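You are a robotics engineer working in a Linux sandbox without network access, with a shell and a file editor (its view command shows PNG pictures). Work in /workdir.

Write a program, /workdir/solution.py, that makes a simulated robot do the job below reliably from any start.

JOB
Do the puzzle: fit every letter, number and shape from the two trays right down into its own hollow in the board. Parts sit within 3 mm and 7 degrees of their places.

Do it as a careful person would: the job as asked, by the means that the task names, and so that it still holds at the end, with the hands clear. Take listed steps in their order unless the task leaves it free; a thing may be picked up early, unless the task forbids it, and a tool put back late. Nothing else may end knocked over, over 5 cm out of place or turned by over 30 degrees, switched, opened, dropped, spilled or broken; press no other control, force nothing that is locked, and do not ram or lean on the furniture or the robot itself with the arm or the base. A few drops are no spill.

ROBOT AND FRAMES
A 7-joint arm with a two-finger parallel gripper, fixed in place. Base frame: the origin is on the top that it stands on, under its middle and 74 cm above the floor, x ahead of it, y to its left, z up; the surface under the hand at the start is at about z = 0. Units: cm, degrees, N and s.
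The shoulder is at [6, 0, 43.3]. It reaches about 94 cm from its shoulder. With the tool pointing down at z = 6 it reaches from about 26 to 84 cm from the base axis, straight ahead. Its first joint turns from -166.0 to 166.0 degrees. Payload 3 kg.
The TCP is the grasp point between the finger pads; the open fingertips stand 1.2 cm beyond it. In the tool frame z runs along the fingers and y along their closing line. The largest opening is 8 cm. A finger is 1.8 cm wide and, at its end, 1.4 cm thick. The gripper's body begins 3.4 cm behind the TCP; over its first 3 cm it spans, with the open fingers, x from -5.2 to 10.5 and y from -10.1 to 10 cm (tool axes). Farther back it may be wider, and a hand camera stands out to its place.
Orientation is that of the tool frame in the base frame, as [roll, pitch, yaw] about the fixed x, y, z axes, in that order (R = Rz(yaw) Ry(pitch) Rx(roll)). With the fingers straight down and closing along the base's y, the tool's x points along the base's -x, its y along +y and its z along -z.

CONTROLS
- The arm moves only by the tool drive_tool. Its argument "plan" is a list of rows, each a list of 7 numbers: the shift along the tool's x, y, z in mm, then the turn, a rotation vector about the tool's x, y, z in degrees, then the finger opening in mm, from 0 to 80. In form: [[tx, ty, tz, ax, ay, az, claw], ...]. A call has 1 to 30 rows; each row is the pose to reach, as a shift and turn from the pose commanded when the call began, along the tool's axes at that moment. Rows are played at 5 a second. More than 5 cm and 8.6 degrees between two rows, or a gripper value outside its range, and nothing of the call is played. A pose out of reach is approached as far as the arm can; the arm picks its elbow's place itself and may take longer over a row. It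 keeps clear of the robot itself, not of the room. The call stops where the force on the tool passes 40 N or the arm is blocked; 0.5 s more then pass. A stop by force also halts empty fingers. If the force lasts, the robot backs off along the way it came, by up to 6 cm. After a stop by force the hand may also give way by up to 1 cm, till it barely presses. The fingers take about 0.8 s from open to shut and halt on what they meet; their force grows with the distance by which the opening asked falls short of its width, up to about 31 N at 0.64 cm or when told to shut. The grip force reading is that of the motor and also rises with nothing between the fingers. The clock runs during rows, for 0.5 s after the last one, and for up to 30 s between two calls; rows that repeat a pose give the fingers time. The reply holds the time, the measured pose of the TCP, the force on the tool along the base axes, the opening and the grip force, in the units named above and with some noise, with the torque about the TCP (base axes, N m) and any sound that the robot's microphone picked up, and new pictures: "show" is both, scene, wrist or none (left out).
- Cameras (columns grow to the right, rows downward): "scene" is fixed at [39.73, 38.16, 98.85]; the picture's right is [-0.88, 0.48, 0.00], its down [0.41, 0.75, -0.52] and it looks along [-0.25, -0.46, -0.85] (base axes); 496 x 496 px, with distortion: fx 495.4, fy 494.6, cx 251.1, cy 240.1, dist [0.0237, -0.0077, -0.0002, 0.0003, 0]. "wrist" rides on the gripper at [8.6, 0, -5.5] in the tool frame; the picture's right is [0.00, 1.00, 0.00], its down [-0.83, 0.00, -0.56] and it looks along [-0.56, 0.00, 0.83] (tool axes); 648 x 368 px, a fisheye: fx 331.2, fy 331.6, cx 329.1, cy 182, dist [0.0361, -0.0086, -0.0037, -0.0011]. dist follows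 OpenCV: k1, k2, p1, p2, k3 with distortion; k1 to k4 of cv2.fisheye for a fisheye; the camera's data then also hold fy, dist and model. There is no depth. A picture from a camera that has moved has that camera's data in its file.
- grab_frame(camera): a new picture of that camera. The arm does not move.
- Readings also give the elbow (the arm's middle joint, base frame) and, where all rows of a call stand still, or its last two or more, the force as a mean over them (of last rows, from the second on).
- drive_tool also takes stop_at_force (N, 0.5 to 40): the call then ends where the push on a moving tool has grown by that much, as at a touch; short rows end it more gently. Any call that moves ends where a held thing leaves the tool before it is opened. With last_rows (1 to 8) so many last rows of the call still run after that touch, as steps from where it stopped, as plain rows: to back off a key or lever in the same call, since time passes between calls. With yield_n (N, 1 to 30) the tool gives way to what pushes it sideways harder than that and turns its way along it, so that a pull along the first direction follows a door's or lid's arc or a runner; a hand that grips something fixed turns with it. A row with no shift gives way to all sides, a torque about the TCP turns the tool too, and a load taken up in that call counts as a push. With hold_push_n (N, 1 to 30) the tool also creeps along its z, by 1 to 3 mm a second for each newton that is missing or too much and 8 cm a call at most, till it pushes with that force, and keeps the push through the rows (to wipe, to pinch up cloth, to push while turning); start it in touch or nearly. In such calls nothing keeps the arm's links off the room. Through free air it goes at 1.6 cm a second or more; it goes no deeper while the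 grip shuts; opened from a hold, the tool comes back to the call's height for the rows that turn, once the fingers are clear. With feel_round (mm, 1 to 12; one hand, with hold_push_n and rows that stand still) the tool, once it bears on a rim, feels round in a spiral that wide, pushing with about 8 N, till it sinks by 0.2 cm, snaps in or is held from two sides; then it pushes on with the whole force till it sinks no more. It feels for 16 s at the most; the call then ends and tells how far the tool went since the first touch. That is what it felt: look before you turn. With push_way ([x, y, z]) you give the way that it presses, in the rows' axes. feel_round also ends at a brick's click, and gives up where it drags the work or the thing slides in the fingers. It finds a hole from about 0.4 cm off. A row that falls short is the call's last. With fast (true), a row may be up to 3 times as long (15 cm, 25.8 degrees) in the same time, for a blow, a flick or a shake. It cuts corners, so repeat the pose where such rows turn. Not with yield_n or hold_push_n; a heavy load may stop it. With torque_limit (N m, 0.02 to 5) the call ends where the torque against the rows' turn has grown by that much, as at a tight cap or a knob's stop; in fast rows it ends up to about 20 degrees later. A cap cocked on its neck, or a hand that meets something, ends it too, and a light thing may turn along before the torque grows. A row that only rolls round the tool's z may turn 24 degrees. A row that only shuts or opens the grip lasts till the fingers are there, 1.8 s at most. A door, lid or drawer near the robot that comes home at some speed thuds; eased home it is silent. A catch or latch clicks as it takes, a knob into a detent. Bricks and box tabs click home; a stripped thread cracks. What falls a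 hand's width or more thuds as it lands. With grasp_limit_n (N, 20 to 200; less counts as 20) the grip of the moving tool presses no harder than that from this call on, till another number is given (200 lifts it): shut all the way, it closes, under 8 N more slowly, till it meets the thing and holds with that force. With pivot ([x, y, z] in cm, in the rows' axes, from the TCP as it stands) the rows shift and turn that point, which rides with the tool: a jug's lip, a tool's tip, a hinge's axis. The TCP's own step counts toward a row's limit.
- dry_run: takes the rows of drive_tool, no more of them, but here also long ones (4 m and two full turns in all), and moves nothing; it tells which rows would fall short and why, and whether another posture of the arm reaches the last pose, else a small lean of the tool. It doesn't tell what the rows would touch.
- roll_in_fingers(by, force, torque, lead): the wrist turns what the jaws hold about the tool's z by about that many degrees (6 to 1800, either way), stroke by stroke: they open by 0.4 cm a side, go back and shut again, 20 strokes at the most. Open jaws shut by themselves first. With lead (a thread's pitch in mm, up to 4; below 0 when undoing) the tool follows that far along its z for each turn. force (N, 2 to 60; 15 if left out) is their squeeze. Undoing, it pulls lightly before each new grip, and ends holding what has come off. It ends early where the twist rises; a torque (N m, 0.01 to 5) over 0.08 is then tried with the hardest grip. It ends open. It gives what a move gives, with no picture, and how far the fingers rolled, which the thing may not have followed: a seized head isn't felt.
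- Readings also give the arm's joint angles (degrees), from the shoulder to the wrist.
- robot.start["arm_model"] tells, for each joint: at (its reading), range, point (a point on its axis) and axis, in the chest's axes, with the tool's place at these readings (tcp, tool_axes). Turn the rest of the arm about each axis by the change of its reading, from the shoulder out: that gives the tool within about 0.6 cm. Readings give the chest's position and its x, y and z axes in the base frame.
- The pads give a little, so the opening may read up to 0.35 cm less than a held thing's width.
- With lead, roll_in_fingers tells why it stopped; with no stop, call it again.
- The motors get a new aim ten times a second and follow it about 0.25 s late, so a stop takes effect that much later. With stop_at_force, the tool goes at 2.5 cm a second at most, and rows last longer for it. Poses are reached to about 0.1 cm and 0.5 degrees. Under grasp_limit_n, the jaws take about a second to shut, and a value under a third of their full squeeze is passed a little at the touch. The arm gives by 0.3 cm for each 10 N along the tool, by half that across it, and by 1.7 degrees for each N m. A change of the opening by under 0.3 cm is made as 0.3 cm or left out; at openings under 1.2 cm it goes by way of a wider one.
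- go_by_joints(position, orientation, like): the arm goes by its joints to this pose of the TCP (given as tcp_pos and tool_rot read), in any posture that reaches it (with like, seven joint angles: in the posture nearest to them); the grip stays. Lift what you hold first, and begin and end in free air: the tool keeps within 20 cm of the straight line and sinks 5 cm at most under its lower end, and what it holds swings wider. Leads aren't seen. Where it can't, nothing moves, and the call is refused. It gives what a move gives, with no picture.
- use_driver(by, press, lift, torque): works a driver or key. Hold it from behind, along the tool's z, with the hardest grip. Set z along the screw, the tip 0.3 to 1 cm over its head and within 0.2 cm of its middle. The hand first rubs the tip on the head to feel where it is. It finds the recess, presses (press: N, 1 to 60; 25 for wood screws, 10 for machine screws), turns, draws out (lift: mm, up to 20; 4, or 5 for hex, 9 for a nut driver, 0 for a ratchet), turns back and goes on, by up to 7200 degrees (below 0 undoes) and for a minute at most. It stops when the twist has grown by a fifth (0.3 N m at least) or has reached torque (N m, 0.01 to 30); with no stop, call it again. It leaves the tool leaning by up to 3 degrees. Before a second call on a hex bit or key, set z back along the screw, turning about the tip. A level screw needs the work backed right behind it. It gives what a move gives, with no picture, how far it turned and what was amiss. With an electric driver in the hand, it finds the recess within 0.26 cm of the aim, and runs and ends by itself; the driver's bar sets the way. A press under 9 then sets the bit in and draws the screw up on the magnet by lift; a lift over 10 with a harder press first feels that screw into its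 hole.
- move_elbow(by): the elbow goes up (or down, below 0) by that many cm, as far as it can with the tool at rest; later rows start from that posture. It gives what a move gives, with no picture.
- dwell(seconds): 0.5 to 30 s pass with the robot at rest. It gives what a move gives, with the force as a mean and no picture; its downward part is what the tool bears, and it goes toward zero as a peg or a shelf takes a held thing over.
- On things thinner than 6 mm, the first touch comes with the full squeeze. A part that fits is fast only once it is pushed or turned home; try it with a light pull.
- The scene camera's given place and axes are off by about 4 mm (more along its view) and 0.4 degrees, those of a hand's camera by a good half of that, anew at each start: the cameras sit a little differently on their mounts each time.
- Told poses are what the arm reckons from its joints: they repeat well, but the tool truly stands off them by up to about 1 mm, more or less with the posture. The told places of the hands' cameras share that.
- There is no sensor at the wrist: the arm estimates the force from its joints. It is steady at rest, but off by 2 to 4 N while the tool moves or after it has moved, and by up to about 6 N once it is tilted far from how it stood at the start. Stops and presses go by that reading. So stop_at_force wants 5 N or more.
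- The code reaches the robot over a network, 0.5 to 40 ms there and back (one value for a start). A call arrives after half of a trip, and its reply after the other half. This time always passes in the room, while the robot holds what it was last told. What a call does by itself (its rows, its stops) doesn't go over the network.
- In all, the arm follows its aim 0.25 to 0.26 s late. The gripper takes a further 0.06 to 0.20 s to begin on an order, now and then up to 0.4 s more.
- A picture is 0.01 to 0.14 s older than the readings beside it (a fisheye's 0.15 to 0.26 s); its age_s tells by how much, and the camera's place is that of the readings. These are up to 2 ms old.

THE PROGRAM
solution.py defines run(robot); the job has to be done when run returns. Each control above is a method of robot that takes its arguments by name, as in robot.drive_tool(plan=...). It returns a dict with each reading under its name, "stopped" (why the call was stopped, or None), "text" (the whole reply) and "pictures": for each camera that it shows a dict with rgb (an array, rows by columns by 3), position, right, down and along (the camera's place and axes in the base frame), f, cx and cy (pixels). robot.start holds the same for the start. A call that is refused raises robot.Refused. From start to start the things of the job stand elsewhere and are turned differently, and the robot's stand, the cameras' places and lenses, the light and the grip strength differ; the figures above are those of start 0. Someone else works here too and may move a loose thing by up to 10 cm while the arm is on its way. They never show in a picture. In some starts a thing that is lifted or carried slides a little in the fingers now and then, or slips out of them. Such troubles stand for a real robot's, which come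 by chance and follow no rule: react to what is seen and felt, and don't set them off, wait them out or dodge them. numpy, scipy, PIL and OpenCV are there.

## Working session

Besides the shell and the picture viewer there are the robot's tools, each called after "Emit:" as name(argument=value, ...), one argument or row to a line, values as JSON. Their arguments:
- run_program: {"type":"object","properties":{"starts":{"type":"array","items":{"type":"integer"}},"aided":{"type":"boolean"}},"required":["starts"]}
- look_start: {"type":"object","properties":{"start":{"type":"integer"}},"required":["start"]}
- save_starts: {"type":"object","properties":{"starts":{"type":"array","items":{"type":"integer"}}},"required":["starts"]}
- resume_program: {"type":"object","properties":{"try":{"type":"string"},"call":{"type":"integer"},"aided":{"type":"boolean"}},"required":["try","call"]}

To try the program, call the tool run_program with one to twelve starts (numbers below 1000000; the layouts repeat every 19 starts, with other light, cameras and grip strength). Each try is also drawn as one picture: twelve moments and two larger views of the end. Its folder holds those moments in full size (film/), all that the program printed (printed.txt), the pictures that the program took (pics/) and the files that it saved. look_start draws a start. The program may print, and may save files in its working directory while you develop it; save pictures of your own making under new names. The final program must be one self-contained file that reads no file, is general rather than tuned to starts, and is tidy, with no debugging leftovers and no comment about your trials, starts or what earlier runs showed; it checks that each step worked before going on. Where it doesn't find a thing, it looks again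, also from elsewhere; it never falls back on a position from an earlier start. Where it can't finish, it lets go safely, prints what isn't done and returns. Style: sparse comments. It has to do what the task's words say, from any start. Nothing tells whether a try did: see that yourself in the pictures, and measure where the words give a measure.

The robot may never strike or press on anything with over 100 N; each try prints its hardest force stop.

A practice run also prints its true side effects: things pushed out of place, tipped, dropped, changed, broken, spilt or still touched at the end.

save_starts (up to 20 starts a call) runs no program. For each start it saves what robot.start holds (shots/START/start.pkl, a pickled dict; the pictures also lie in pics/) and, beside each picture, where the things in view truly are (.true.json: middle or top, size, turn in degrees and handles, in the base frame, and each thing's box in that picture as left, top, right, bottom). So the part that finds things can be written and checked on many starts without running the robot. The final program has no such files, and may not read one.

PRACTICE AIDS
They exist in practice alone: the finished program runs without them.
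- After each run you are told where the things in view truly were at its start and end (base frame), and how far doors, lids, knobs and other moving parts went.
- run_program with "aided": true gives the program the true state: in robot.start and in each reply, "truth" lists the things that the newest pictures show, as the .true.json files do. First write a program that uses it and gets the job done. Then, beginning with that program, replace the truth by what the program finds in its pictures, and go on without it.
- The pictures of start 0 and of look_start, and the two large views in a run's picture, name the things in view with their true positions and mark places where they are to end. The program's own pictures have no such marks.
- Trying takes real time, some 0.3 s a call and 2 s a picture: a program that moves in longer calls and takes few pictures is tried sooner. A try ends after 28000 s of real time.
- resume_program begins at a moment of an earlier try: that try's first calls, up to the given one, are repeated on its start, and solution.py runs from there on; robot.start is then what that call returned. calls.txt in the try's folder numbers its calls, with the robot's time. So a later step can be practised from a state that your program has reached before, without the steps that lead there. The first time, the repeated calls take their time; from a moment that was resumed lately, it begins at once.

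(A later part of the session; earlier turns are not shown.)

```bash
cd /workdir; cat src/a_model.py src/b_vision.py
```

```text
"""Fit the letters, numbers and shapes of a wooden puzzle into their hollows.

Lengths are in cm and angles in degrees; a pose is a 4 x 4 matrix in the base frame.
A piece's frame lies in its underside, the board's frame in its top.
"""
from collections import namedtuple

import cv2
import numpy as np
from scipy.ndimage import gaussian_filter1d
from scipy.spatial import cKDTree
from scipy.spatial.transform import Rotation

THICK = 2.0
BOARD_HALF = np.array([18.0, 11.8])
BOARD_TOP = 1.6
HOLLOW_DEPTH = 0.6
HOLLOW_PLAY = 0.1
TRAY_FLOOR = 0.5

# Range of hue, least saturation, and the paint on the floor of a hollow.
COLOURS = {
    "yellow": (63, 105, 0.205, (213, 181, 101)),
    "orange": (40, 64, 0.225, (212, 152, 102)),
    "red": (18, 42, 0.17, (180, 100, 90)),
    "pink": (-28, 21, 0.10, (200, 134, 147)),
    "purple": (-80, -25, 0.05, (145, 110, 140)),
    "blue": (-135, -76, 0.05, (105, 115, 145)),
    "green": (125, 205, 0.07, (122, 154, 115)),
}
WOOD = (220, 198, 158)


# ---------------------------------------------------------------- geometry

def frame(xyz=(0, 0, 0), yaw=0.0, pitch=0.0, roll=0.0):
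    pose = np.eye(4)
    pose[:3, :3] = Rotation.from_euler("xyz", [roll, pitch, yaw], degrees=True).as_matrix()
    pose[:3, 3] = xyz
    return pose


def apply(pose, points):
    return np.asarray(points) @ pose[:3, :3].T + pose[:3, 3]


def inverse(pose):
    return np.linalg.inv(pose)


def shifted(pose, by):
    return frame(by) @ pose


def raised(pose, by):
    return shifted(pose, (0, 0, by))


def nudged(pose, change):
    """The pose shifted by change[:3] and turned by change[3:6] about its own origin."""
    out = pose.copy()
    out[:3, :3] = cv2.Rodrigues(np.radians(np.asarray(change[3:6], float)))[0] @ pose[:3, :3]
    out[:3, 3] += change[:3]
    return out


def turn_between(a, b):
    return Rotation.from_matrix(a[:3, :3].T @ b[:3, :3]).as_rotvec(degrees=True)


def distance(a, b):
    return float(np.linalg.norm(a[:3, 3] - b[:3, 3]))


def heading(pose):
    return float(np.degrees(np.arctan2(pose[1, 0], pose[0, 0])))


def slant(pose):
    return float(np.degrees(np.arccos(np.clip(pose[2, 2], -1, 1))))


def wrap(angle, low=-180.0, period=360.0):
    return (angle - low) % period + low


def at_height(points, z):
    return np.concatenate([points, np.full((*points.shape[:-1], 1), float(z))], axis=-1)


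def lattice(*axes):
    return np.stack(np.meshgrid(*axes), axis=-1).reshape(-1, len(axes)).astype(float)


def hidden(points, eye, boxes):
    """Which points a box (pose, low corner, high corner) hides from the eye."""
    out = np.zeros(len(points), bool)
    for pose, low, high in boxes:
        back = inverse(pose)
        start = apply(back, eye)
        way = apply(back, points) - start + 1e-9
        a, b = (np.array(low) - start) / way, (np.array(high) - start) / way
        enter, leave = np.minimum(a, b).max(axis=1), np.maximum(a, b).min(axis=1)
        out |= (enter < leave) & (enter < 1) & (leave > 0)
    return out


# ---------------------------------------------------------------- the puzzle

Grip = namedtuple("Grip", "middle angle width cost")


def arc(x, y, rx, ry, start=0, end=360):
    t = np.radians(np.linspace(start, end, 60))
    return list(zip(x + rx * np.cos(t), y + ry * np.sin(t)))


def polygon(radii, first=90):
    t = np.radians(first + np.linspace(0, 360, len(radii) + 1))
    r = np.array([*radii, radii[0]])
    return list(zip(r * np.cos(t), r * np.sin(t)))


class Shape:
    """A piece drawn as strokes with a round pen; one that fits in several turns is solid."""

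    STEP, SPAN = 0.04, 3.6

    def __init__(self, name, colour, home, strokes, pen=0.5, turns=1):
        self.name, self.colour, self.pen, self.turns = name, colour, pen, turns
        self.home = frame((*home, -HOLLOW_DEPTH))
        self.spine = cKDTree(np.vstack([
            np.linspace(a, b, int(np.hypot(a[0] - b[0], a[1] - b[1]) / 0.02) + 2)
            for stroke in strokes for a, b in zip(stroke, stroke[1:])]))
        self.axis = np.arange(-self.SPAN, self.SPAN + 1e-6, self.STEP)
        self.field = self.spine.query(lattice(self.axis, self.axis))[0].reshape(len(self.axis), -1)
        if turns > 1:
            core = np.zeros(self.field.shape, np.uint8)
            cv2.fillPoly(core, [self.cells(np.array(strokes[0]))], 1)
            self.field[core > 0] = 0
        self.field -= pen
        self.loops = self.trace(0, cv2.RETR_LIST)
        self.outline = np.vstack(self.loops)
        self.edge, self.normal = self.with_normals(self.outline, 0)
        self.rim_loop = self.trace(HOLLOW_PLAY, cv2.RETR_EXTERNAL)[0]
        self.rim, self.rim_normal = self.with_normals(self.rim_loop[::2], HOLLOW_PLAY)
        self.area = (self.field < 0).sum() * self.STEP ** 2
        self.grips = self.find_grips()

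    def cells(self, points):
        return np.round((points + self.SPAN) / self.STEP).astype(np.int32)

    def clearance(self, points):
        """Signed distance of points, given in the piece's frame, from the piece."""
        inner = np.clip(points[..., :2], -self.SPAN, self.SPAN)
        cell = self.cells(inner)
        flat = self.field[cell[..., 1], cell[..., 0]] + np.linalg.norm(points[..., :2] - inner, axis=-1)
        return np.maximum(flat, np.abs(points[..., 2] - THICK / 2) - THICK / 2)

    def outward(self, points):
        reach, index = self.spine.query(points)
        foot = self.spine.data[index]
        return foot, (points - foot) / reach[:, None]

    def trace(self, level, mode):
        found = cv2.findContours((self.field < level).astype(np.uint8), mode, cv2.CHAIN_APPROX_NONE)[0]
        loops = [self.outward(self.axis[loop[::2, 0]]) for loop in found]
        return [foot + normal * (self.pen + level) for foot, normal in loops]

    def with_normals(self, points, level):
        normal = self.outward(points)[1]
        smooth = self.spine.query(points + 0.12 * normal)[0] > self.pen + level + 0.11
        return points[smooth], normal[smooth]

    def box(self, pose, margin=0.1):
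        return (pose, [*(self.outline.min(axis=0) - margin), 0],
                [*(self.outline.max(axis=0) + margin), THICK + margin])

    def alike(self, pose):
        """The poses that look the same as this one."""
        return [pose @ frame(yaw=360 * k / self.turns) for k in range(self.turns)]

    def find_grips(self):
        """Places where both pads bear squarely on the piece and face each other."""
        found = []
        for angle in range(0, 180, 2):
            turn = frame(yaw=angle)[:2, :2]
            x, y = (self.outline @ turn).T
            for offset in np.arange(-1.8, 1.81, 0.15):
                pad, finger = np.abs(x - offset) < 0.55, np.abs(x - offset) < 1.25
                if not pad.any():
                    continue
                low, high = y[pad].min(), y[pad].max()
                if y[finger].max() > high + 0.025 or y[finger].min() < low - 0.025 or high - low < 1.5:
                    continue
                a, b = x[finger & (y > high - 0.03)], x[finger & (y < low + 0.03)]
                skew = max(0, abs(np.median(a) - np.median(b)) - max(np.ptp(a), np.ptp(b)) / 2 + 0.2)
                if skew > 0.2 * (high - low):
                    continue
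                flat = min(max(np.ptp(a), np.ptp(b)), 1.8)
                astray = max(abs(np.median(a) - offset), abs(np.median(b) - offset))
                cost = (8 * skew / (high - low) + 0.6 * (1.8 - flat) + 4 * max(0, 0.65 - flat)
                        + 0.8 * astray + 0.3 * abs(offset))
                found.append(Grip(turn @ [offset, (low + high) / 2], angle, high - low, cost))
        kept, period = [], 360 / np.lcm(2, self.turns)
        for grip in sorted(found, key=lambda g: g.cost):
            if grip.cost < 3 and all(abs(wrap(grip.angle - g.angle, -period / 2, period)) > 11 for g in kept):
                kept.append(grip)
        return kept


def make_shapes():
    return [
        Shape("A", "pink", (-13.68, 7.39), [[(-1.79, -2.2), (0, 2.2), (1.79, -2.2)], [(-1.2, -0.9), (1.2, -0.9)]]),
        Shape("B", "yellow", (-7.01, 7.39), [
            [(-1.35, 0.1), (-1.35, 2.2), *arc(-0.03, 1.15, 1.1, 1.05, 90, -90), (-1.35, 0.1),
             *arc(0.19, -1.05, 1.17, 1.15, 90, -90), (-1.35, -2.2), (-1.35, 0.1)]]),
        Shape("C", "green", (-0.49, 7.39), [arc(0.3, 0, 1.89, 2.2, 48, 312)]),
        Shape("a", "red", (-13.66, -0.6), [arc(-0.01, 0, 1.34, 1.34), [(1.36, -1.38), (1.36, 1.38)]]),
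        Shape("b", "orange", (-7.1, 0), [arc(0.02, -0.86, 1.34, 1.34), [(-1.37, -2.2), (-1.37, 2.2)]]),
        Shape("c", "blue", (-0.55, -0.6), [arc(0.27, 0, 1.39, 1.39, 53, 307)]),
        Shape("1", "purple", (-13.59, -7.4), [
            [(-1.07, 1.29), (0.01, 2.2), (0.01, -2.2)], [(-1.08, -2.2), (1.08, -2.2)]]),
        Shape("2", "blue", (-7.08, -7.4), [[*arc(0, 0.95, 1.23, 1.25, 160, -43), (-1.28, -2.2), (1.28, -2.2)]]),
        Shape("3", "red", (-0.38, -7.4), [
            [*arc(-0.1, 1.15, 1.19, 1.05, 150, -90), (-0.39, 0.1), *arc(-0.1, -1.05, 1.29, 1.15, 90, -150)]]),
        Shape("circle", "orange", (6.51, 3.99), [arc(0, 0, 1.8, 1.8)], pen=0.39, turns=24),
        Shape("triangle", "green", (13.31, 3.39), [polygon([2.385] * 3)], pen=0.39, turns=3),
        Shape("square", "yellow", (6.51, -4.0), [polygon([2.225] * 4, 45)], pen=0.42, turns=4),
        Shape("star", "pink", (13.3, -4.21), [polygon([2.286, 1.06] * 5)], pen=0.29, turns=5),
    ]


# ---------------------------------------------------------------- seeing

Sighting = namedtuple("Sighting", "pose support count")


def chroma(rgb):
    share = np.asarray(rgb, np.float32) + 2
    red, green, blue = np.moveaxis(share / share.sum(axis=-1, keepdims=True), -1, 0)
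    return np.stack([0.707 * (red - green), 0.408 * (red + green - 2 * blue)], axis=-1)


class View:
    """A picture with its camera model and the boxes that stand in its way."""

    def __init__(self, picture, mount=np.eye(4), boxes=()):
        u, _, v = np.linalg.svd(np.array([picture["right"], picture["down"], picture["along"]], float).T)
        self.told = frame(picture["position"])
        self.told[:3, :3] = u @ v
        self.set_mount(mount)
        self.boxes = list(boxes)
        self.rgb = np.asarray(picture["rgb"], np.float32)
        self.focal = np.array([picture["f"], picture.get("fy", picture["f"])], float)
        self.centre = np.array([picture["cx"], picture["cy"]], float)
        self.lens = np.array(picture.get("dist", np.zeros(5)), float)
        self.fisheye = picture.get("model") == "fisheye"
        smooth = cv2.GaussianBlur(self.rgb, (0, 0), 0.8)
        self.chroma = chroma(smooth)
        self.bright = smooth.max(axis=-1)
        self.paints = {}

    def set_mount(self, mount):
        self.pose = self.told @ mount
        self.eye = self.pose[:3, 3]

    def project(self, points):
        x, y, z = np.moveaxis((points - self.eye) @ self.pose[:3, :3], -1, 0)
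        k = self.lens
        if self.fisheye:
            radius = np.hypot(x, y) + 1e-9
            angle = np.minimum(np.arctan2(radius, z), 1.35)
            a2 = angle ** 2
            gain = angle * (1 + a2 * (k[0] + a2 * (k[1] + a2 * (k[2] + a2 * k[3])))) / radius
            x, y = x * gain, y * gain
        else:
            x, y = x / np.maximum(z, 1e-3), y / np.maximum(z, 1e-3)
            r2 = np.minimum(x * x + y * y, 2)
            gain = 1 + r2 * (k[0] + r2 * (k[1] + r2 * k[4]))
            x, y = (x * gain + 2 * k[2] * x * y + k[3] * (r2 + 2 * x * x),
                    y * gain + 2 * k[3] * x * y + k[2] * (r2 + 2 * y * y))
        return np.stack([x, y], axis=-1) * self.focal + self.centre

    def ground(self, pixel, z):
        """Where the ray through a pixel meets the height z, or None."""
        undistort = cv2.fisheye.undistortPoints if self.fisheye else cv2.undistortPoints
        flat = (np.array(pixel, float) - self.centre) / self.focal
        ray = self.pose[:3, :3] @ [*undistort(flat.reshape(1, 1, 2), np.eye(3), self.lens).ravel(), 1]
        if ray[2] > -0.35 * np.linalg.norm(ray):
            return None
        return self.eye + ray * (z - self.eye[2]) / ray[2]

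    def shows(self, points, boxes=(), border=4):
        pixel = self.project(points)
        size = np.array(self.rgb.shape[1::-1])
        inside = ((pixel > border) & (pixel < size - 1 - border)).all(axis=-1)
        return inside & ~hidden(points, self.eye, self.boxes + list(boxes))

    def paint(self, colour):
        """How much each pixel looks like a piece of this colour, from 0 to 1."""
        if colour not in self.paints:
            low, high, least, _ = COLOURS[colour]
            x, y = self.chroma[..., 0] - 0.005, self.chroma[..., 1] - 0.008
            off = np.abs(wrap(np.degrees(np.arctan2(y, x)) - (low + high) / 2))
            self.paints[colour] = (np.clip(((high - low) / 2 - off) / 4 + 0.5, 0, 1)
                                   * np.clip((np.hypot(x, y) - least) / 0.04 + 0.5, 0, 1)
                                   * np.clip((self.bright - 22) / 16, 0, 1)).astype(np.float32)
        return self.paints[colour]


def sample(image, pixels, method=cv2.INTER_LINEAR):
    pixels = np.clip(pixels, -1e4, 1e4).astype(np.float32)
    return cv2.remap(image, pixels[..., 0], pixels[..., 1], method, borderMode=cv2.BORDER_REPLICATE)


def find_edges(view, pose, points, normals, reach, strength):
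    """Search across a model outline for its edge: pixel, outward direction and strength."""
    pixel = view.project(apply(pose, points))
    along = view.project(apply(pose, points + 0.01 * np.cross([0, 0, 1], normals))) - pixel
    out = view.project(apply(pose, points + 0.01 * normals)) - pixel
    across = along[:, ::-1] * [1, -1] / np.linalg.norm(along, axis=1, keepdims=True)
    across *= np.where((across * out).sum(axis=1) < 0, -1, 1)[:, None]
    steps = np.arange(-reach - 0.5, reach + 0.51, 0.5)
    line = pixel[:, None] + steps[:, None] * across[:, None]
    half = 0.5 * across[:, None]
    slope = (sample(view.rgb, line + half, cv2.INTER_CUBIC) - sample(view.rgb, line - half, cv2.INTER_CUBIC))
    score = strength(gaussian_filter1d(slope, 1.0, axis=1, mode="nearest"), line, across[:, None])
    before, middle, after = score[:, :-2], score[:, 1:-1], score[:, 2:]
    peaks = np.where((middle >= before) & (middle > after), middle, 0)
    best = (peaks * np.exp(-0.5 * (steps[1:-1] / reach) ** 2)).argmax(axis=1)
    a, b, c, peak = (v[np.arange(len(points)), best] for v in (before, middle, after, peaks))
    offset = steps[1:-1][best] + np.clip(0.25 * (a - c) / np.minimum(a - 2 * b + c, -1e-6), -0.25, 0.25)
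    return pixel + offset[:, None] * across, across, peak


def solve(misfit, change, spread, weights, scale):
    """Robust Gauss-Newton steps on edge misfits in pixels, held near zero by the spread."""
    steps = np.eye(len(change)) * 1e-3
    now = misfit(change)
    slope = np.stack([(misfit(change + step) - now) / 1e-3 for step in steps], axis=1)
    prior = np.diag(1 / np.asarray(spread, float) ** 2)
    step = np.zeros(len(change))
    for _ in range(6):
        weight = 0.25 * weights / (1 + ((now + slope @ step) / scale) ** 2) ** 2
        step = np.linalg.solve(slope.T @ (slope * weight[:, None]) + prior,
                               -slope.T @ (weight * now) - prior @ change)
    return change + step


def rim_edges(view, board, shapes, reach, boxes=()):
    """The rims of the shapes' hollows: board points, pixels, directions and whether found."""
    points = at_height(np.vstack([s.rim + s.home[:2, 3] for s in shapes]), 0)
    normals = at_height(np.vstack([s.rim_normal for s in shapes]), 0)
    way = apply(board, points) - view.eye
    seen = view.shows(apply(board, points), boxes, reach + 2) & (-way[:, 2] > 0.5 * np.linalg.norm(way, axis=1))
    if not seen.any():
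        return points[seen], np.zeros((0, 2)), np.zeros((0, 2)), np.zeros(0, bool)
    pixel, across, peak = find_edges(view, board, points[seen], normals[seen], reach,
                                     lambda slope, line, way: slope @ [0.2, 0.4, 0.4])
    return points[seen], pixel, across, peak > 2.5


def fit_board(view, board, shapes, spread, reaches, boxes=()):
    change, now, close = np.zeros(7), board, np.zeros(0, bool)
    for reach in reaches:
        points, pixel, across, found = rim_edges(view, now, shapes, reach, boxes)
        if found.sum() < 15:
            return Sighting(board, 0.0, len(found))

        def misfit(c):
            return ((view.project(apply(nudged(board, c), points)) - pixel) * across).sum(axis=1) + c[6]

        change = solve(misfit, change, [*spread, 0.3], found, max(1.0, 0.7 * reach))
        now, close = nudged(board, change), found & (np.abs(misfit(change)) < 1.0)
    return Sighting(now, close.mean(), len(close))


def calibrate(views, board, shapes):
    """The hand camera's true place on its mount, and the board, from several views of it."""
    change = np.zeros(13)
    spread = [1, 1, 0.06, 0.05, 0.05, 2, 0.3, 0.3, 0.3, 0.4, 0.4, 0.4, 0.3]
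    for reach in (8, 5, 3, 2, 2):
        edges = [rim_edges(view, nudged(board, change), shapes, reach) for view in views]
        found = np.concatenate([e[3] for e in edges])

        def misfit(c):
            parts = []
            for view, (points, pixel, across, _) in zip(views, edges):
                view.set_mount(nudged(np.eye(4), c[6:12]))
                parts.append(((view.project(apply(nudged(board, c), points)) - pixel) * across).sum(axis=1))
            return np.concatenate(parts) + c[12]

        change = solve(misfit, change, spread, found, max(1.0, 0.7 * reach))
        close = found & (np.abs(misfit(change)) < 1.0)
    return nudged(np.eye(4), change[6:12]), Sighting(nudged(board, change), close.sum() / max(len(close), 1), len(close))


def spot_board(view, shapes):
    """The board's rough pose from its pattern of colours, or None."""
    scale, middle, half = 2.5, np.array([35.0, 0.0]), 160

    def off_wood(colour):
        off = colour - chroma(WOOD)
        return off / np.maximum(np.linalg.norm(off, axis=-1, keepdims=True), 0.1)

    size = np.round(BOARD_HALF * scale).astype(int) - 2
    pattern = np.zeros((2 * size[1] + 1, 2 * size[0] + 1, 2), np.float32)
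    for shape in shapes:
        loop = np.round(((shape.rim_loop + shape.home[:2, 3]) * scale + size) * 16).astype(np.int32)
        cv2.fillPoly(pattern, [loop], off_wood(chroma(COLOURS[shape.colour][3])).tolist(), shift=4)
    pattern = cv2.GaussianBlur(pattern, (0, 0), 0.7)
    pattern -= pattern.mean(axis=(0, 1))
    axis = np.arange(-half, half + 1) / scale
    points = at_height(lattice(axis, axis) + middle, BOARD_TOP - 0.2)
    plan = off_wood(sample(view.chroma, view.project(points).reshape(len(axis), -1, 2)))
    plan *= view.shows(points).reshape(len(axis), -1, 1)
    best = (0.25, None)
    for yaw in range(0, 360, 3):
        turned = cv2.warpAffine(plan, cv2.getRotationMatrix2D((half, half), yaw, 1), plan.shape[:2])
        _, score, _, corner = cv2.minMaxLoc(cv2.matchTemplate(turned, pattern, cv2.TM_CCORR))
        score /= (pattern ** 2).sum()
        if score > best[0]:
            place = (corner + size - half) / scale
            best = (score, frame((*middle, BOARD_TOP), yaw) @ frame((*place, 0)))
    return best[1]


def visible_edges(view, shape, pose, boxes):
    """Points of a piece's upper and lower edge in view, and which lie on its silhouette."""
    points = np.vstack([at_height(shape.edge - 0.02 * shape.normal, z) for z in (0.03, THICK - 0.03)])
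    normals = at_height(np.vstack([shape.normal] * 2), 0)
    sight = apply(inverse(pose), view.eye) - points
    span = np.linalg.norm(sight, axis=1)
    sight /= span[:, None]
    wall = (sight * normals).sum(axis=1)
    face = sight[:, 2] * (points[:, 2] - THICK / 2) > 0
    steps = np.arange(0.2, 4.5, 0.25)[:, None, None] * sight
    beside = points + 0.12 * normals + (points - [0, 0, THICK / 2]) * [0, 0, 0.04]
    covered = (shape.clearance(beside + steps) < 0).any(axis=0)
    backed = (shape.clearance(beside - steps) < 0).any(axis=0)
    wall_pixels = wall * THICK * view.focal[0] / span
    keep = (face | (wall > 0)) & ~covered & ~((wall_pixels > 0) & (wall_pixels < 3))
    keep &= view.shows(apply(pose, points), boxes)
    outer = (face != (wall > 0)) & ~backed
    return points[keep], normals[keep], outer[keep]


def fit_piece(view, shape, guess, spread, reaches, boxes=(), start=None):
    """Fit a piece's edges near the guess; support is the share of its silhouette that is met."""
    paint = view.paint(shape.colour)
    change = np.zeros(7)
    if start is not None:
        change[:3] = start[:3, 3] - guess[:3, 3]
        change[3:6] = guess[:3, :3] @ turn_between(guess, start)
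    for reach in reaches:
        now = nudged(guess, change)
        points, normals, outer = visible_edges(view, shape, now, boxes)
        if outer.sum() < 15:
            return Sighting(guess, 0.0, 0)

        def strength(slope, line, way):
            inside, outside = sample(paint, line - 2.5 * way), sample(paint, line + 2.5 * way)
            likely = np.where(outer[:, None], 0.15 + inside * (1 - 0.85 * outside), 0.1 + inside * outside)
            return np.linalg.norm(slope, axis=-1) * gaussian_filter1d(likely, 3.0, axis=1, mode="nearest")

        pixel, across, peak = find_edges(view, now, points, normals, reach, strength)
        found = peak > np.where(outer, 3.0, 2.0)

        def misfit(c):
            return ((view.project(apply(nudged(guess, c), points)) - pixel) * across).sum(axis=1) + c[6] * outer

        change = solve(misfit, change, [*spread, 0.4], found * np.where(outer, 1, 0.25), max(1.0, 0.7 * reach))
        close = found & (np.abs(misfit(change)) < 1.2)
    upper = outer & (apply(now, points)[:, 2] > apply(now, [0, 0, THICK / 2])[2])
    support = close[outer].mean()
    if upper.sum() >= 15:
        support = min(support, close[upper].mean())
    return Sighting(nudged(guess, change), support, int(outer.sum()))


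def match_outline(view, shape, guesses, boxes=(), hollows=()):
    """Slide each guess sideways to where its silhouette best covers the piece's colour."""
    scale, half, room = 7.0, 34, 17
    centre = apply(guesses[0], [0, 0, THICK / 2])
    axis = np.arange(-half - room, half + room + 1) / scale
    points = at_height(lattice(axis, axis), 0) + centre
    known = view.shows(points, boxes, 1).reshape(len(axis), -1).astype(np.float32)
    paint = sample(view.paint(shape.colour), view.project(points).reshape(len(axis), -1, 2)) * known

    def cells(world, anchor, size):
        flat = view.eye[:2] + (world - view.eye)[:, :2] * (centre[2] - view.eye[2]) / (world[:, 2:] - view.eye[2])
        return np.round(((flat - anchor[:2]) * scale + size) * 16).astype(np.int32)

    # The floor of a hollow has its piece's hue, so it counts neither way.
    floors = np.zeros_like(known)
    for loop in hollows:
        cv2.fillPoly(floors, [cells(loop, centre, half + room)], 1.0, shift=4)
    unsure = paint * cv2.dilate(floors, np.ones((3, 3)))
    known, paint = known - unsure, paint - unsure
    results = []
    for guess in guesses:
        faces = [[cells(apply(guess, at_height(loop, z)), centre, half) for loop in shape.loops] for z in (0, THICK)]
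        body = np.zeros((2 * half + 1,) * 2, np.float32)
        for face in faces:
            cv2.fillPoly(body, face, 1.0, shift=4)
        cv2.polylines(body, np.stack([np.vstack(face) for face in faces], axis=1), False, 1.0, shift=4)
        body = 0.5 * (body + cv2.erode(body, np.ones((3, 3))))
        halo = cv2.dilate(body, np.ones((7, 7))) - body
        gain = (cv2.matchTemplate(paint, body - halo, cv2.TM_CCORR)
                - cv2.matchTemplate(known - paint, body, cv2.TM_CCORR))
        _, score, _, corner = cv2.minMaxLoc(gain)
        results.append((score, score / body.sum(), shifted(guess, [*((np.array(corner) - room) / scale), 0])))
    return [result[1:] for result in sorted(results, key=lambda result: -result[0])]


def blobs(view, shape, z):
    """Middles, at the height z, of the patches of a piece's colour that could be the piece."""
    mask = cv2.morphologyEx((view.paint(shape.colour) > 0.5).astype(np.uint8), cv2.MORPH_OPEN, np.ones((3, 3)))
    _, _, stats, centres = cv2.connectedComponentsWithStats(mask)
    found = []
    for area, pixel in zip(stats[1:, cv2.CC_STAT_AREA], centres[1:]):
        point = view.ground(pixel, z) if area > 40 else None
        if point is not None:
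            size = area * (np.linalg.norm(point - view.eye) / view.focal[0]) ** 2
            if 0.4 * shape.area < size < 70:
                found.append(point)
    return found
```

```bash
cd /workdir; cat src/c_arm.py src/e_log.py src/z_record.py
```

```text
# ---------------------------------------------------------------- the arm

SHOULDER = np.array([6.0, 0.0, 43.3])
PLATE = (np.eye(4), (-20, -12.6, 7.3), (15.1, 22.6, 10))
COLUMN = (np.eye(4), (-8, -7, 10), (13, 7, 50))
FLIP = np.diag([-1.0, 1.0, -1.0, 1.0])
OPEN = 8.0
HAND = np.vstack([
    lattice([-2.1, 2.1], np.linspace(-10.1, 10.1, 17), [-3.4]),
    lattice([-2.6, 2.6], np.linspace(-10.1, 10.1, 9), [-6.4, -9.4]),
    lattice([-5.2, -3.9, -2.6], [-2.1, -0.7, 0.7, 2.1], [-5.0, -8.8]),
    [(x, y, z) for x, z in ((7.2, -6.3), (9.4, -5), (10.5, -6.7), (8.4, -8.3), (5, -8)) for y in (-1.4, 0, 1.4)],
])


class Setback(Exception):
    """A step did not work out; the job looks again and goes on."""


def tool_frame(xyz, yaw, lean=0.0, roll=0.0):
    """Fingers down and the camera behind them along the yaw; a lean lifts the camera."""
    return frame(xyz, yaw, lean, roll) @ FLIP


def tool_angles(pose):
    roll, lean, yaw = Rotation.from_matrix((pose @ FLIP)[:3, :3]).as_euler("xyz", degrees=True)
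    return yaw, lean, roll


def bearing(xyz):
    return float(np.degrees(np.arctan2(xyz[1], xyz[0] - SHOULDER[0])))


def twist(pose):
    """The tool's yaw against the arm's, which the last joint has to supply."""
    return wrap(tool_angles(pose)[0] - bearing(pose[:3, 3]), -135)


def finger_points(opening):
    one = lattice(np.linspace(-0.9, 0.9, 5), [0, 0.7, 1.4], [1.2, 0.4, -0.4, -1.2, -2.2])
    one[:, 1] = opening / 2 + one[:, 1] * (1 + 0.35 * np.maximum(0, -0.4 - one[:, 2]))
    return np.vstack([one, one * [1, -1, 1]])


def finger_boxes(pose, opening):
    inner = opening / 2 + 0.12
    boxes = []
    for side in (pose, pose @ frame(yaw=180)):
        boxes.append((side, (-1.05, inner, -0.9), (1.05, inner + 1.5, 1.3)))
        boxes.append((side, (-1.3, inner + 0.2, -3.6), (1.3, inner + 2.9, -0.7)))
    return boxes


def stand_clearance(pose):
    points = apply(pose, HAND)
    plate = np.linalg.norm(points - np.clip(points, PLATE[1], PLATE[2]), axis=1)
    column = np.hypot(points[:, 0] - SHOULDER[0], points[:, 1]) - np.interp(points[:, 2], [14, 24, 32], [7, 6, 10])
    return min(plate.min(), column.min())


def stretch(pose):
    """The distance from shoulder to wrist, which the arm can vary from 20 to 71."""
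    way = apply(pose, [0, 0, -20.7]) - SHOULDER
    along = way @ pose[:3, 2]
    return float(np.hypot(along, np.linalg.norm(way - along * pose[:3, 2]) - 8.8))


def strain(pose):
    """How awkward a tool pose is for the arm; infinite where it cannot be taken."""
    clear, length, turn = stand_clearance(pose), stretch(pose), twist(pose)
    if clear < 0.1 or not 20.5 < length < 70.5 or not -112 < turn < 195:
        return np.inf
    return 0.8 * max(0, 2 - clear) + 0.3 * max(0, 26 - length, length - 66) + 0.5 * (turn / 90) ** 2


def route(start, goal, cruise):
    """Waypoints at or above the cruising height that swing out round the robot's stand."""
    a, b = (np.array([*p[:2, 3], max(p[2, 3], cruise), twist(p), *tool_angles(p)[1:]]) for p in (start, goal))
    count = int(max(np.linalg.norm(b[:3] - a[:3]) / 7, np.abs(b[3:] - a[3:]).max() / 25)) + 1
    poses = [raised(start, a[2] - start[2, 3])]
    for share in np.arange(1, count) / count:
        *xyz, turn, lean, roll = a + (b - a) * share
        way = bearing(xyz)
        pose = tool_frame(xyz, way + turn, lean, roll)
        while stand_clearance(pose) < 2.5 or stretch(pose) < 24:
            pose = shifted(pose, frame(yaw=way)[:3, 0])
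        poses.append(pose)
    return poses + [raised(goal, b[2] - goal[2, 3]), goal]


def split(start, poses, step):
    rows = []
    for pose in poses:
        turn = turn_between(start, pose)
        count = int(max(distance(start, pose) / step, np.linalg.norm(turn) / 8)) + 1
        change = np.array([*(pose - start)[:3, 3], *(start[:3, :3] @ turn)])
        rows += [nudged(start, change * k / count) for k in range(1, count + 1)]
        start = pose
    return rows


class Arm:
    def __init__(self, robot):
        self.robot = robot
        self.claw = OPEN
        self.holding = False
        self.read(robot.start)

    def read(self, reply):
        roll, pitch, yaw = reply["tool_rot"]
        self.reply = reply
        self.pose = frame(reply["tcp_pos"], yaw, pitch, roll)
        self.opening = reply["gripper_width"]

    def rows(self, poses):
        return [[*(10 * apply(inverse(self.pose), pose[:3, 3])).tolist(), *turn_between(self.pose, pose).tolist(),
                 10.0 * self.claw] for pose in poses]

    def play(self, rows, **options):
        """Play short steps; True when they ran through."""
        for first in range(0, len(rows), 20):
            self.read(self.robot.drive_tool(plan=self.rows(rows[first:first + 20]), **options))
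            if self.holding and self.opening < 0.6:
                self.holding = False
                raise Setback("it slipped out of the fingers")
            if self.reply["stopped"]:
                return False
        return True

    def move(self, poses, step=3.5, stop_at_force=None):
        options = {"stop_at_force": stop_at_force} if stop_at_force else {}
        if not self.play(split(self.pose, poses, step) + [poses[-1]], **options):
            raise Setback(f"a move was {self.reply['stopped']}")
        if 0.3 < distance(self.pose, poses[-1]) < 3:
            self.play(split(self.pose, poses[-1:], step), **options)
        if distance(self.pose, poses[-1]) > 0.6:
            raise Setback("a pose was out of reach")

    def travel(self, goal, cruise=6.3):
        self.move(route(self.pose, goal, cruise))

    def can_follow(self, poses):
        try:
            return "fall short" not in self.robot.dry_run(plan=self.rows(poses[-30:]))["text"]
        except self.robot.Refused:
            return False

    def set_claw(self, opening):
        self.claw = float(np.clip(opening, 0, OPEN))
        self.holding = False
        self.play([self.pose] * 3)

    def picture(self, camera):
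        return self.robot.grab_frame(camera=camera)["pictures"][camera]


def LOG(*items):
    def show(v):
        if isinstance(v, (tuple, list, np.ndarray)):
            return "[" + " ".join(show(x) for x in v) + "]"
        return f"{v:.2f}" if isinstance(v, (float, np.floating)) else str(v)
    print(*map(show, items))


import pickle, time
_run = run


class Recorder:
    def __init__(self, robot):
        self.robot, self.start, self.Refused, self.calls = robot, robot.start, robot.Refused, []

    def __getattr__(self, name):
        def call(**kw):
            try:
                reply = getattr(self.robot, name)(**kw)
            except self.Refused as e:
                print("REFUSED", name, e)
                self.calls.append((name, kw, None))
                raise
            self.calls.append((name, kw, reply))
            if name == "dry_run" and "fall short" in reply["text"]:
                print("   dry:", reply["text"][:130])
            if "hear" in reply["text"] or "sound" in reply["text"]:
                print("   SOUND", [l for l in reply["text"].split("\n") if "hear" in l or "sound" in l])
            return reply
        return call


def run(robot):
    rec = Recorder(robot)
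    t = time.process_time()
    try:
        _run(rec)
    finally:
        print("cpu", round(time.process_time() - t))
        pickle.dump((rec.start, rec.calls), open("rec.pkl", "wb"))
```

```bash
cd /workdir; cat src/d_job.py; cat dev/lib.py
```

```text
# ---------------------------------------------------------------- the job

BITE = 1.15
LIFT = 2.5
LEANS = (0, 10, 20, 30, 38, 45)
ROOM_BEHIND_BOARD = 28.0
LOOSE = (1.0, 1.0, 0.5, 6, 6, 15)
LEVEL = (1.0, 1.0, 0.04, 0.2, 0.2, 15)
IN_HAND = (0.4, 0.4, 0.12, 2.5, 2.5, 8)

Plan = namedtuple("Plan", "cost pick hold width seat")


def hold_of(grip, flip, lean):
    """The piece's pose in the tool's frame."""
    t = np.radians(lean)
    tcp = (0.2 * min(1, lean / 20), 0, 1.2 * np.cos(t) + 0.9 * np.sin(t))
    return inverse(frame((*grip.middle, THICK - BITE), grip.angle + flip) @ tool_frame(tcp, 0, lean))


def stand_off(tool):
    """The pose from which the camera has a clear view of the place under the tool."""
    return shifted(tool, apply(frame(yaw=tool_angles(tool)[0]), (4.5, 0, 3.5)))


class Job:
    def __init__(self, robot):
        self.robot = robot
        self.arm = Arm(robot)
        self.shapes = make_shapes()
        self.mount = np.eye(4)
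        self.board = None
        self.room = None
        self.lying = {}
        self.seated = set()
        self.tray_places = {}

    # ---- what is where

    def look(self):
        boxes = [PLATE, COLUMN, *finger_boxes(self.arm.pose, self.arm.opening)]
        return View(self.arm.picture("wrist"), self.mount, boxes)

    def look_at(self, point, span, swing=0, lean=25):
        """A view of a point from about that far, from the least awkward pose."""
        options = []
        for turn, more, back in lattice([0, -25, 25, -50, 50], [0, -12, 12, -25], [0, 4, -4, 8, -8, -14]):
            yaw = bearing(point) + swing + turn
            pose = tool_frame((0, 0, 0), yaw, lean + more)
            aim = point + back * frame(yaw=bearing(point))[:3, 0]
            pose[:3, 3] = aim - apply(pose, np.array([8.6, 0, -5.5]) + span * np.array([-0.56, 0, 0.83]))
            pose[2, 3] = max(pose[2, 3], 7)
            options.append((self.effort(pose) + abs(turn) / 40 + abs(more) / 20 + abs(back) / 4, pose))
        for cost, pose in sorted(options, key=lambda option: option[0])[:8]:
            if np.isfinite(cost) and self.arm.can_follow(route(self.arm.pose, pose, 6.3)):
                self.arm.travel(pose)
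                return self.look()
        raise Setback("a place could not be looked at")

    def empty_hollows(self):
        return [shape for shape in self.shapes if shape not in self.seated]

    def piece_boxes(self, but=None):
        return [shape.box(pose) for shape, pose in self.lying.items() if shape is not but]

    def rough_board(self):
        yield spot_board(View(self.arm.picture("scene"), boxes=[PLATE, COLUMN]), self.shapes)
        for way in (0, -45, 45, -85, 85):
            yield spot_board(self.look_at(apply(frame(yaw=way), (36, 0, 0)), 36), self.shapes)

    def find_board(self):
        for rough in self.rough_board():
            if rough is None:
                continue
            self.room = self.room if self.room is not None else inverse(rough)
            view = self.look_at(rough[:3, 3], 29, lean=30)
            rough = spot_board(view, self.shapes)
            if rough is None:
                continue
            seen = fit_board(view, rough, self.empty_hollows(), (1, 1, 0.3, 0.3, 0.3, 3), (9, 6, 4, 2, 2))
            if seen.support > 0.4 or len(self.seated) > 11:
                self.board = seen.pose
                return view
        raise Setback("the board was not found")

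    def calibrate(self):
        views = [self.find_board()]
        for span, swing, lean in ((20, -55, 25), (19, 0, 5), (20, 55, 25)):
            views.append(self.look_at(self.board[:3, 3], span, swing, lean))
        mount, seen = calibrate(views, frame((*self.board[:2, 3], BOARD_TOP), heading(self.board)), self.shapes)
        LOG("calibrate", mount[:3, 3], turn_between(np.eye(4), mount), seen.pose[:3, 3], heading(seen.pose), seen[1:])
        if seen.support < 0.6:
            raise Setback("the views of the board do not agree")
        self.mount, self.board = mount, seen.pose

    def track_board(self, view, boxes=(), reaches=(8, 4, 2, 2), spread=(0.3, 0.3, 0.05, 0.1, 0.1, 0.5)):
        """Refit the board to the empty hollows in view; False when they are not where expected."""
        level = frame(self.board[:3, 3], heading(self.board))
        seen = fit_board(view, level, self.empty_hollows(), spread, reaches, self.piece_boxes() + list(boxes))
        LOG("  board", seen.pose[:3, 3] - self.board[:3, 3], heading(seen.pose) - heading(self.board), seen[1:])
        if seen.support < 0.55 or seen.count < 40:
            return False
        self.board = seen.pose
        return True

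    def over_board(self, point, margin=0.0):
        return (np.abs(apply(inverse(self.board), point)[:2]) < BOARD_HALF + margin).all()

    def settle(self, view, shape, guess, reaches):
        """Fit a loose piece, and level it if it rests flat on one of the known heights."""
        boxes = [other.box(pose, -0.1) for other, pose in self.lying.items() if other is not shape]
        free = fit_piece(view, shape, guess, LOOSE, reaches, boxes)
        if free.support < 0.5 or 6 < slant(free.pose):
            return free
        on_board = self.over_board(free.pose[:3, 3])
        floors = (BOARD_TOP, BOARD_TOP - HOLLOW_DEPTH) if on_board else (TRAY_FLOOR, 0.0)
        z = min(floors, key=lambda floor: abs(floor - free.pose[2, 3]))
        level = fit_piece(view, shape, frame((*free.pose[:2, 3], z), heading(free.pose)), LEVEL, (3, 2), boxes)
        return level if level.support > free.support - 0.08 else free

    def in_view(self, view, shape, pose):
        return view.shows(apply(pose, at_height(shape.outline[::4], THICK))).mean() > 0.7

    def search_view(self, view, shape, taken):
        floors = [apply(self.board @ other.home, at_height(other.rim_loop, HOLLOW_DEPTH))
                  for other in self.empty_hollows() if other.colour == shape.colour]
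        best = Sighting(None, 0.0, 0)
        for point in blobs(view, shape, TRAY_FLOOR + THICK / 2):
            if any(np.hypot(*(point - other)[:2]) < 1.6 for other in taken):
                continue
            z = BOARD_TOP if self.over_board(point) else TRAY_FLOOR
            point = view.ground(view.project(point), z + THICK / 2)
            guesses = [frame((*point[:2], z), yaw) for yaw in np.arange(0, 360 / shape.turns, 6)]
            cover, guess = match_outline(view, shape, guesses, hollows=floors)[0]
            if cover > 0.35 and self.in_view(view, shape, guess):
                seen = self.settle(view, shape, guess, (8, 5, 3, 2))
                LOG("    blob", shape.name, point, cover, seen[1:])
                best = max(best, seen, key=lambda s: s.support)
        return best

    def note_pieces(self, view):
        """Update the loose pieces from a view, and return those that it shows."""
        shown = {}
        for shape in self.empty_hollows():
            if shape in self.lying and self.in_view(view, shape, self.lying[shape]):
                seen = self.settle(view, shape, self.lying[shape], (7, 4, 2))
                if seen.support > 0.75:
                    shown[shape] = seen.pose
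        for shape in self.empty_hollows():
            if shape not in shown:
                taken = [apply(pose, (0, 0, THICK / 2)) for other, pose in {**self.lying, **shown}.items()
                         if other.colour == shape.colour and (other in shown or other in self.seated)]
                seen = self.search_view(view, shape, taken)
                if seen.support > 0.65:
                    shown[shape] = seen.pose
        self.lying.update(shown)
        for shape, pose in shown.items():
            if abs(pose[2, 3] - TRAY_FLOOR) < 0.2 and slant(pose) < 2:
                self.tray_places.setdefault(shape, pose[:2, 3].copy())
        return shown

    def survey(self, wanted, first=()):
        """Look over the trays, then farther afield, until the wanted pieces are all found."""
        places = [(-33, 0), (33, 0), (0, 0), (-33, 9), (-33, -9), (33, -9), (33, 9), (12, 18), (-12, 18),
                  (-50, 0), (50, 0), (-15, -18), (15, -18)]
        for point in [*first, *(apply(self.board, (*place, 0)) for place in places)]:
            if all(shape in self.lying for shape in wanted):
                return
            try:
                self.note_pieces(self.look_at(np.array([*point[:2], BOARD_TOP]), 27, lean=20))
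            except Setback as trouble:
                print(f"while searching, {trouble}")

    # ---- planning

    def effort(self, tool):
        """The arm's strain, plus a price for leaning toward whatever stands behind the table."""
        if self.room is None:
            return strain(tool)
        reach = apply(self.room @ tool, [(0, 0, -29), (0, 6, -5), (0, -6, -5), (6, 0, -6)])[:, 1].max() + 4.5
        return strain(tool) + max(0, reach - ROOM_BEHIND_BOARD) ** 2 / 3 + (np.inf if reach > ROOM_BEHIND_BOARD + 4 else 0)

    def leeway(self, points, but):
        """The least distance of points from the other pieces."""
        return min([shape.clearance(apply(inverse(pose), points)).min() for shape, pose in self.lying.items()
                    if shape is not but and np.linalg.norm(points - pose[:3, 3], axis=1).min() < 5] + [2.0])

    def station_cost(self, shape, tool, opening):
        """The price of taking or leaving a piece with the tool at this pose."""
        cost = self.effort(tool)
        if np.isfinite(cost):
            cost = max(cost, self.effort(raised(tool, LIFT)), self.effort(stand_off(tool)))
        if not np.isfinite(cost) or apply(tool, HAND)[:, 2].min() < BOARD_TOP + 0.3:
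            return np.inf
        leeway = self.leeway(apply(tool, np.vstack([finger_points(opening), HAND])), shape)
        if leeway < 0.08:
            return np.inf
        blind = hidden(apply(tool, [(0, 0, 1)]), apply(stand_off(tool), (8.6, 0, -5.5)), [PLATE])[0]
        return cost + 3 * max(0, 0.6 - leeway) + 3 * blind

    def stations(self, shape, poses, hold, opening):
        options = [(self.station_cost(shape, pose @ inverse(hold), opening), pose) for pose in poses]
        return sorted((option for option in options if np.isfinite(option[0])), key=lambda option: option[0])[:3]

    def reachable(self, tool):
        return self.arm.can_follow(route(self.arm.pose, stand_off(tool), 6.3) + [raised(tool, LIFT), tool])

    def plan(self, shape):
        """The best grip that suits both ends; failing that, one that at least takes the piece."""
        plans = []
        for grip in shape.grips:
            for flip, lean in lattice([0] if shape.turns % 2 == 0 else [0, 180], LEANS):
                hold = hold_of(grip, flip, lean)
                picks = self.stations(shape, shape.alike(self.lying[shape]), hold, grip.width + 1.0)
                seats = picks and self.stations(shape, shape.alike(self.board @ shape.home), hold, grip.width + 0.6)
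                for pick_cost, pick in picks:
                    cost = grip.cost + abs(lean - 20) / 25 + pick_cost
                    plans += [Plan(cost + more, pick, hold, grip.width, seat) for more, seat in [*seats, (7, None)]]
        tried = {}
        for plan in sorted(plans, key=lambda plan: plan.cost):
            for pose in (plan.seat, plan.pick):
                if pose is not None:
                    tool = pose @ inverse(plan.hold)
                    if tool.tobytes() not in tried:
                        tried[tool.tobytes()] = self.reachable(tool)
                    if not tried[tool.tobytes()]:
                        break
            else:
                LOG("plan", shape.name, plan.cost, plan.width, tool_angles(tool)[:2], plan.seat is not None and
                    tool_angles(plan.seat @ inverse(plan.hold))[0], "dry runs", len(tried))
                return plan
            if len(tried) > 60:
                break
        raise Setback("no grip reaches it")

    # ---- handling

    def approach(self, shape):
        """Stand off the piece with a plan that a fresh look confirms."""
        for _ in range(4):
            if shape not in self.lying:
                self.survey([shape])
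            if shape not in self.lying:
                raise Setback("it was not found")
            plan = self.plan(shape)
            self.arm.claw = OPEN
            self.arm.travel(stand_off(plan.pick @ inverse(plan.hold)))
            view = self.look()
            if shape not in self.note_pieces(view):
                self.survey([shape], [self.lying.pop(shape)[:3, 3]])
                continue
            pick = min(shape.alike(self.lying[shape]), key=lambda p: np.linalg.norm(turn_between(p, plan.pick)))
            LOG("  seen", pick[:3, 3], heading(pick), slant(pick), "moved", pick[:3, 3] - plan.pick[:3, 3])
            if (distance(pick, plan.pick) < 1.0 and np.linalg.norm(turn_between(pick, plan.pick)) < 10
                    and np.isfinite(self.station_cost(shape, pick @ inverse(plan.hold), plan.width + 0.9))):
                return plan._replace(pick=pick)
        raise Setback("it does not lie where it was seen")

    def take(self, shape, plan):
        """Grip and lift the piece; returns its pose in the tool's frame."""
        arm, tool = self.arm, plan.pick @ inverse(plan.hold)
        arm.claw = plan.width + 1.0
        arm.move([raised(tool, LIFT)])
        arm.play(split(arm.pose, [raised(tool, 0.6), tool], 0.5), stop_at_force=7)
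        if distance(arm.pose, tool) > 0.45:
            raise Setback("the fingers met something on the way down")
        hold = inverse(arm.pose) @ plan.pick
        hold[1, 3] = plan.hold[1, 3]
        arm.set_claw(0)
        LOG("  grip", arm.opening - plan.width, "off", arm.pose[:3, 3] - tool[:3, 3])
        if not -0.5 < arm.opening - plan.width < 0.25:
            arm.set_claw(plan.width + 1.0)
            raise Setback("the grip missed")
        arm.holding = True
        del self.lying[shape]
        arm.move([raised(tool, LIFT), raised(tool, LIFT), stand_off(tool)], step=1.5)
        return hold

    def see_held(self, view, shape, hold):
        """Measure how the piece sits in the fingers now."""
        guess = self.arm.pose @ hold
        seen = fit_piece(view, shape, guess, IN_HAND, (7, 4, 2, 2))
        if seen.support < 0.8:
            axis = self.arm.pose[:3, 1]
            guesses = [nudged(guess, [0, 0, drop, *(axis * pitch + [0, 0, yaw])])
                       for drop, pitch, yaw in lattice([0, -0.5], np.arange(-30, 31, 10), [0, -8, 8])]
            for _, start in match_outline(view, shape, guesses)[:3]:
                again = fit_piece(view, shape, start, LOOSE, (9, 6, 4, 2, 2))
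                seen = max(seen, again, key=lambda s: s.support)
        LOG("  held", seen.pose[:3, 3] - guess[:3, 3], guess[:3, :3] @ turn_between(guess, seen.pose), seen[1:])
        if seen.support < 0.5:
            raise Setback("it cannot be made out in the fingers")
        return inverse(self.arm.pose) @ seen.pose

    def seat_pose(self, shape, near):
        level = frame(self.board[:3, 3], heading(self.board))
        return min(shape.alike(level @ shape.home), key=lambda pose: np.linalg.norm(turn_between(pose, near)))

    def fit_in(self, shape, plan):
        """Carry the held piece to its hollow and lower it to the floor; False if it has to be gripped anew."""
        arm = self.arm
        arm.travel(stand_off(plan.seat @ inverse(self.hold)))
        view = self.look()
        self.hold = self.see_held(view, shape, self.hold)
        if not self.track_board(view, [shape.box(arm.pose @ self.hold)]):
            raise Setback("the hollow is not where it was")
        for attempt in range(5):
            goal = self.seat_pose(shape, plan.seat) @ inverse(self.hold)
            if attempt == 0:
                arm.move([raised(goal, LIFT), raised(goal, LIFT)], step=1.5)
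            arm.move([raised(goal, HOLLOW_DEPTH + 0.7)], step=0.7)
            view = self.look()
            self.hold = self.see_held(view, shape, self.hold)
            self.track_board(view, [shape.box(arm.pose @ self.hold)], (3, 2), (0.05, 0.05, 0.03, 0.1, 0.1, 0.1))
            goal = self.seat_pose(shape, plan.seat) @ inverse(self.hold)
            for height in (0.4, 0.2):
                arm.play([raised(goal, HOLLOW_DEPTH + height)] * 2)
                LOG("  hover", arm.pose[:3, 3] - goal[:3, 3], goal[:3, :3] @ turn_between(goal, arm.pose))
            arm.play([raised(goal, height) for height in np.arange(HOLLOW_DEPTH + 0.1, -0.25, -0.1)], stop_at_force=7)
            short = arm.pose[2, 3] - goal[2, 3]
            LOG("  push", attempt, arm.pose[:3, 3] - goal[:3, 3], arm.reply["force"], bool(arm.reply["stopped"]))
            if short < 0.25:
                return True
        return False

    def let_go(self, shape):
        """Open, draw back and note where the piece now lies."""
        arm = self.arm
        self.lying[shape] = arm.pose @ self.hold
        tool = arm.pose
        arm.set_claw(arm.opening + 0.75)
        arm.move([raised(tool, LIFT)], step=1.0)
        arm.claw = OPEN
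        arm.move([stand_off(tool)])
        return self.look()

    def check_seat(self, view, shape):
        """Whether the piece lies on the floor of its hollow."""
        seat = self.seat_pose(shape, self.lying.get(shape, np.eye(4)))
        seen = fit_piece(view, shape, seat, (0.2, 0.2, 0.4, 4, 4, 4), (6, 3, 2, 2))
        off = seen.pose[:3, 3] - seat[:3, 3]
        LOG("  check", shape.name, off, turn_between(seat, seen.pose), seen[1:])
        good = seen.support > 0.6 and np.hypot(*off[:2]) < 0.25 and abs(off[2]) < 0.25 and slant(seen.pose) < 4
        if good:
            self.seated.add(shape)
            self.lying[shape] = seat
        else:
            self.seated.discard(shape)
        return good

    def do_piece(self, shape):
        plan = self.approach(shape)
        if plan.seat is None:
            raise Setback("needs a new grip")
        self.hold = self.take(shape, plan)
        self.fit_in(shape, plan)
        if not self.check_seat(self.let_go(shape), shape):
            raise Setback("it is not down in its hollow")

    def recover(self, shape):
        arm = self.arm
        if arm.holding:
            arm.play(split(arm.pose, [raised(arm.pose, -4)], 0.3), stop_at_force=7)
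            self.let_go(shape)
        arm.play(split(arm.pose, [raised(arm.pose, 2.5)], 1))
        if shape not in self.lying:
            arm.claw = OPEN
            self.survey([shape], [arm.pose[:3, 3]])

    def solve(self):
        self.calibrate()
        self.survey(self.shapes)
        order = sorted(self.shapes, key=lambda shape: shape.home[1, 3])
        for _ in range(3):
            for shape in order:
                for _ in range(2):
                    if shape in self.seated:
                        break
                    try:
                        self.do_piece(shape)
                    except Setback as trouble:
                        print(f"{shape.name}: {trouble}")
                        self.recover(shape)
        view = self.look_at(self.board[:3, 3], 27)
        for shape in self.shapes:
            self.check_seat(view, shape)


def run(robot):
    job = Job(robot)
    job.solve()
    print("not done:", [shape.name for shape in job.empty_hollows()])
import sys, glob, pickle, json, time
src=''.join(open(f).read() for f in sorted(glob.glob('/workdir/src/[a-y]_*.py')))
open('/workdir/dev/sol.py','w').write(src)
from sol import *
from cam import start, truth
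LONG={'A':'capital a','B':'capital b','C':'capital c','a':'small a','b':'small b','c':'small c','1':'number one','2':'number two','3':'number three','circle':'circle','triangle':'triangle','square':'square','star':'star'}
def true_pose(t,s):
    o={'triangle':-.6,'star':-.22}.get(s.name,0)
    return frame((*t['centre'][:2],t['centre'][2]-1),t['yaw'])@frame((0,o,0))
```

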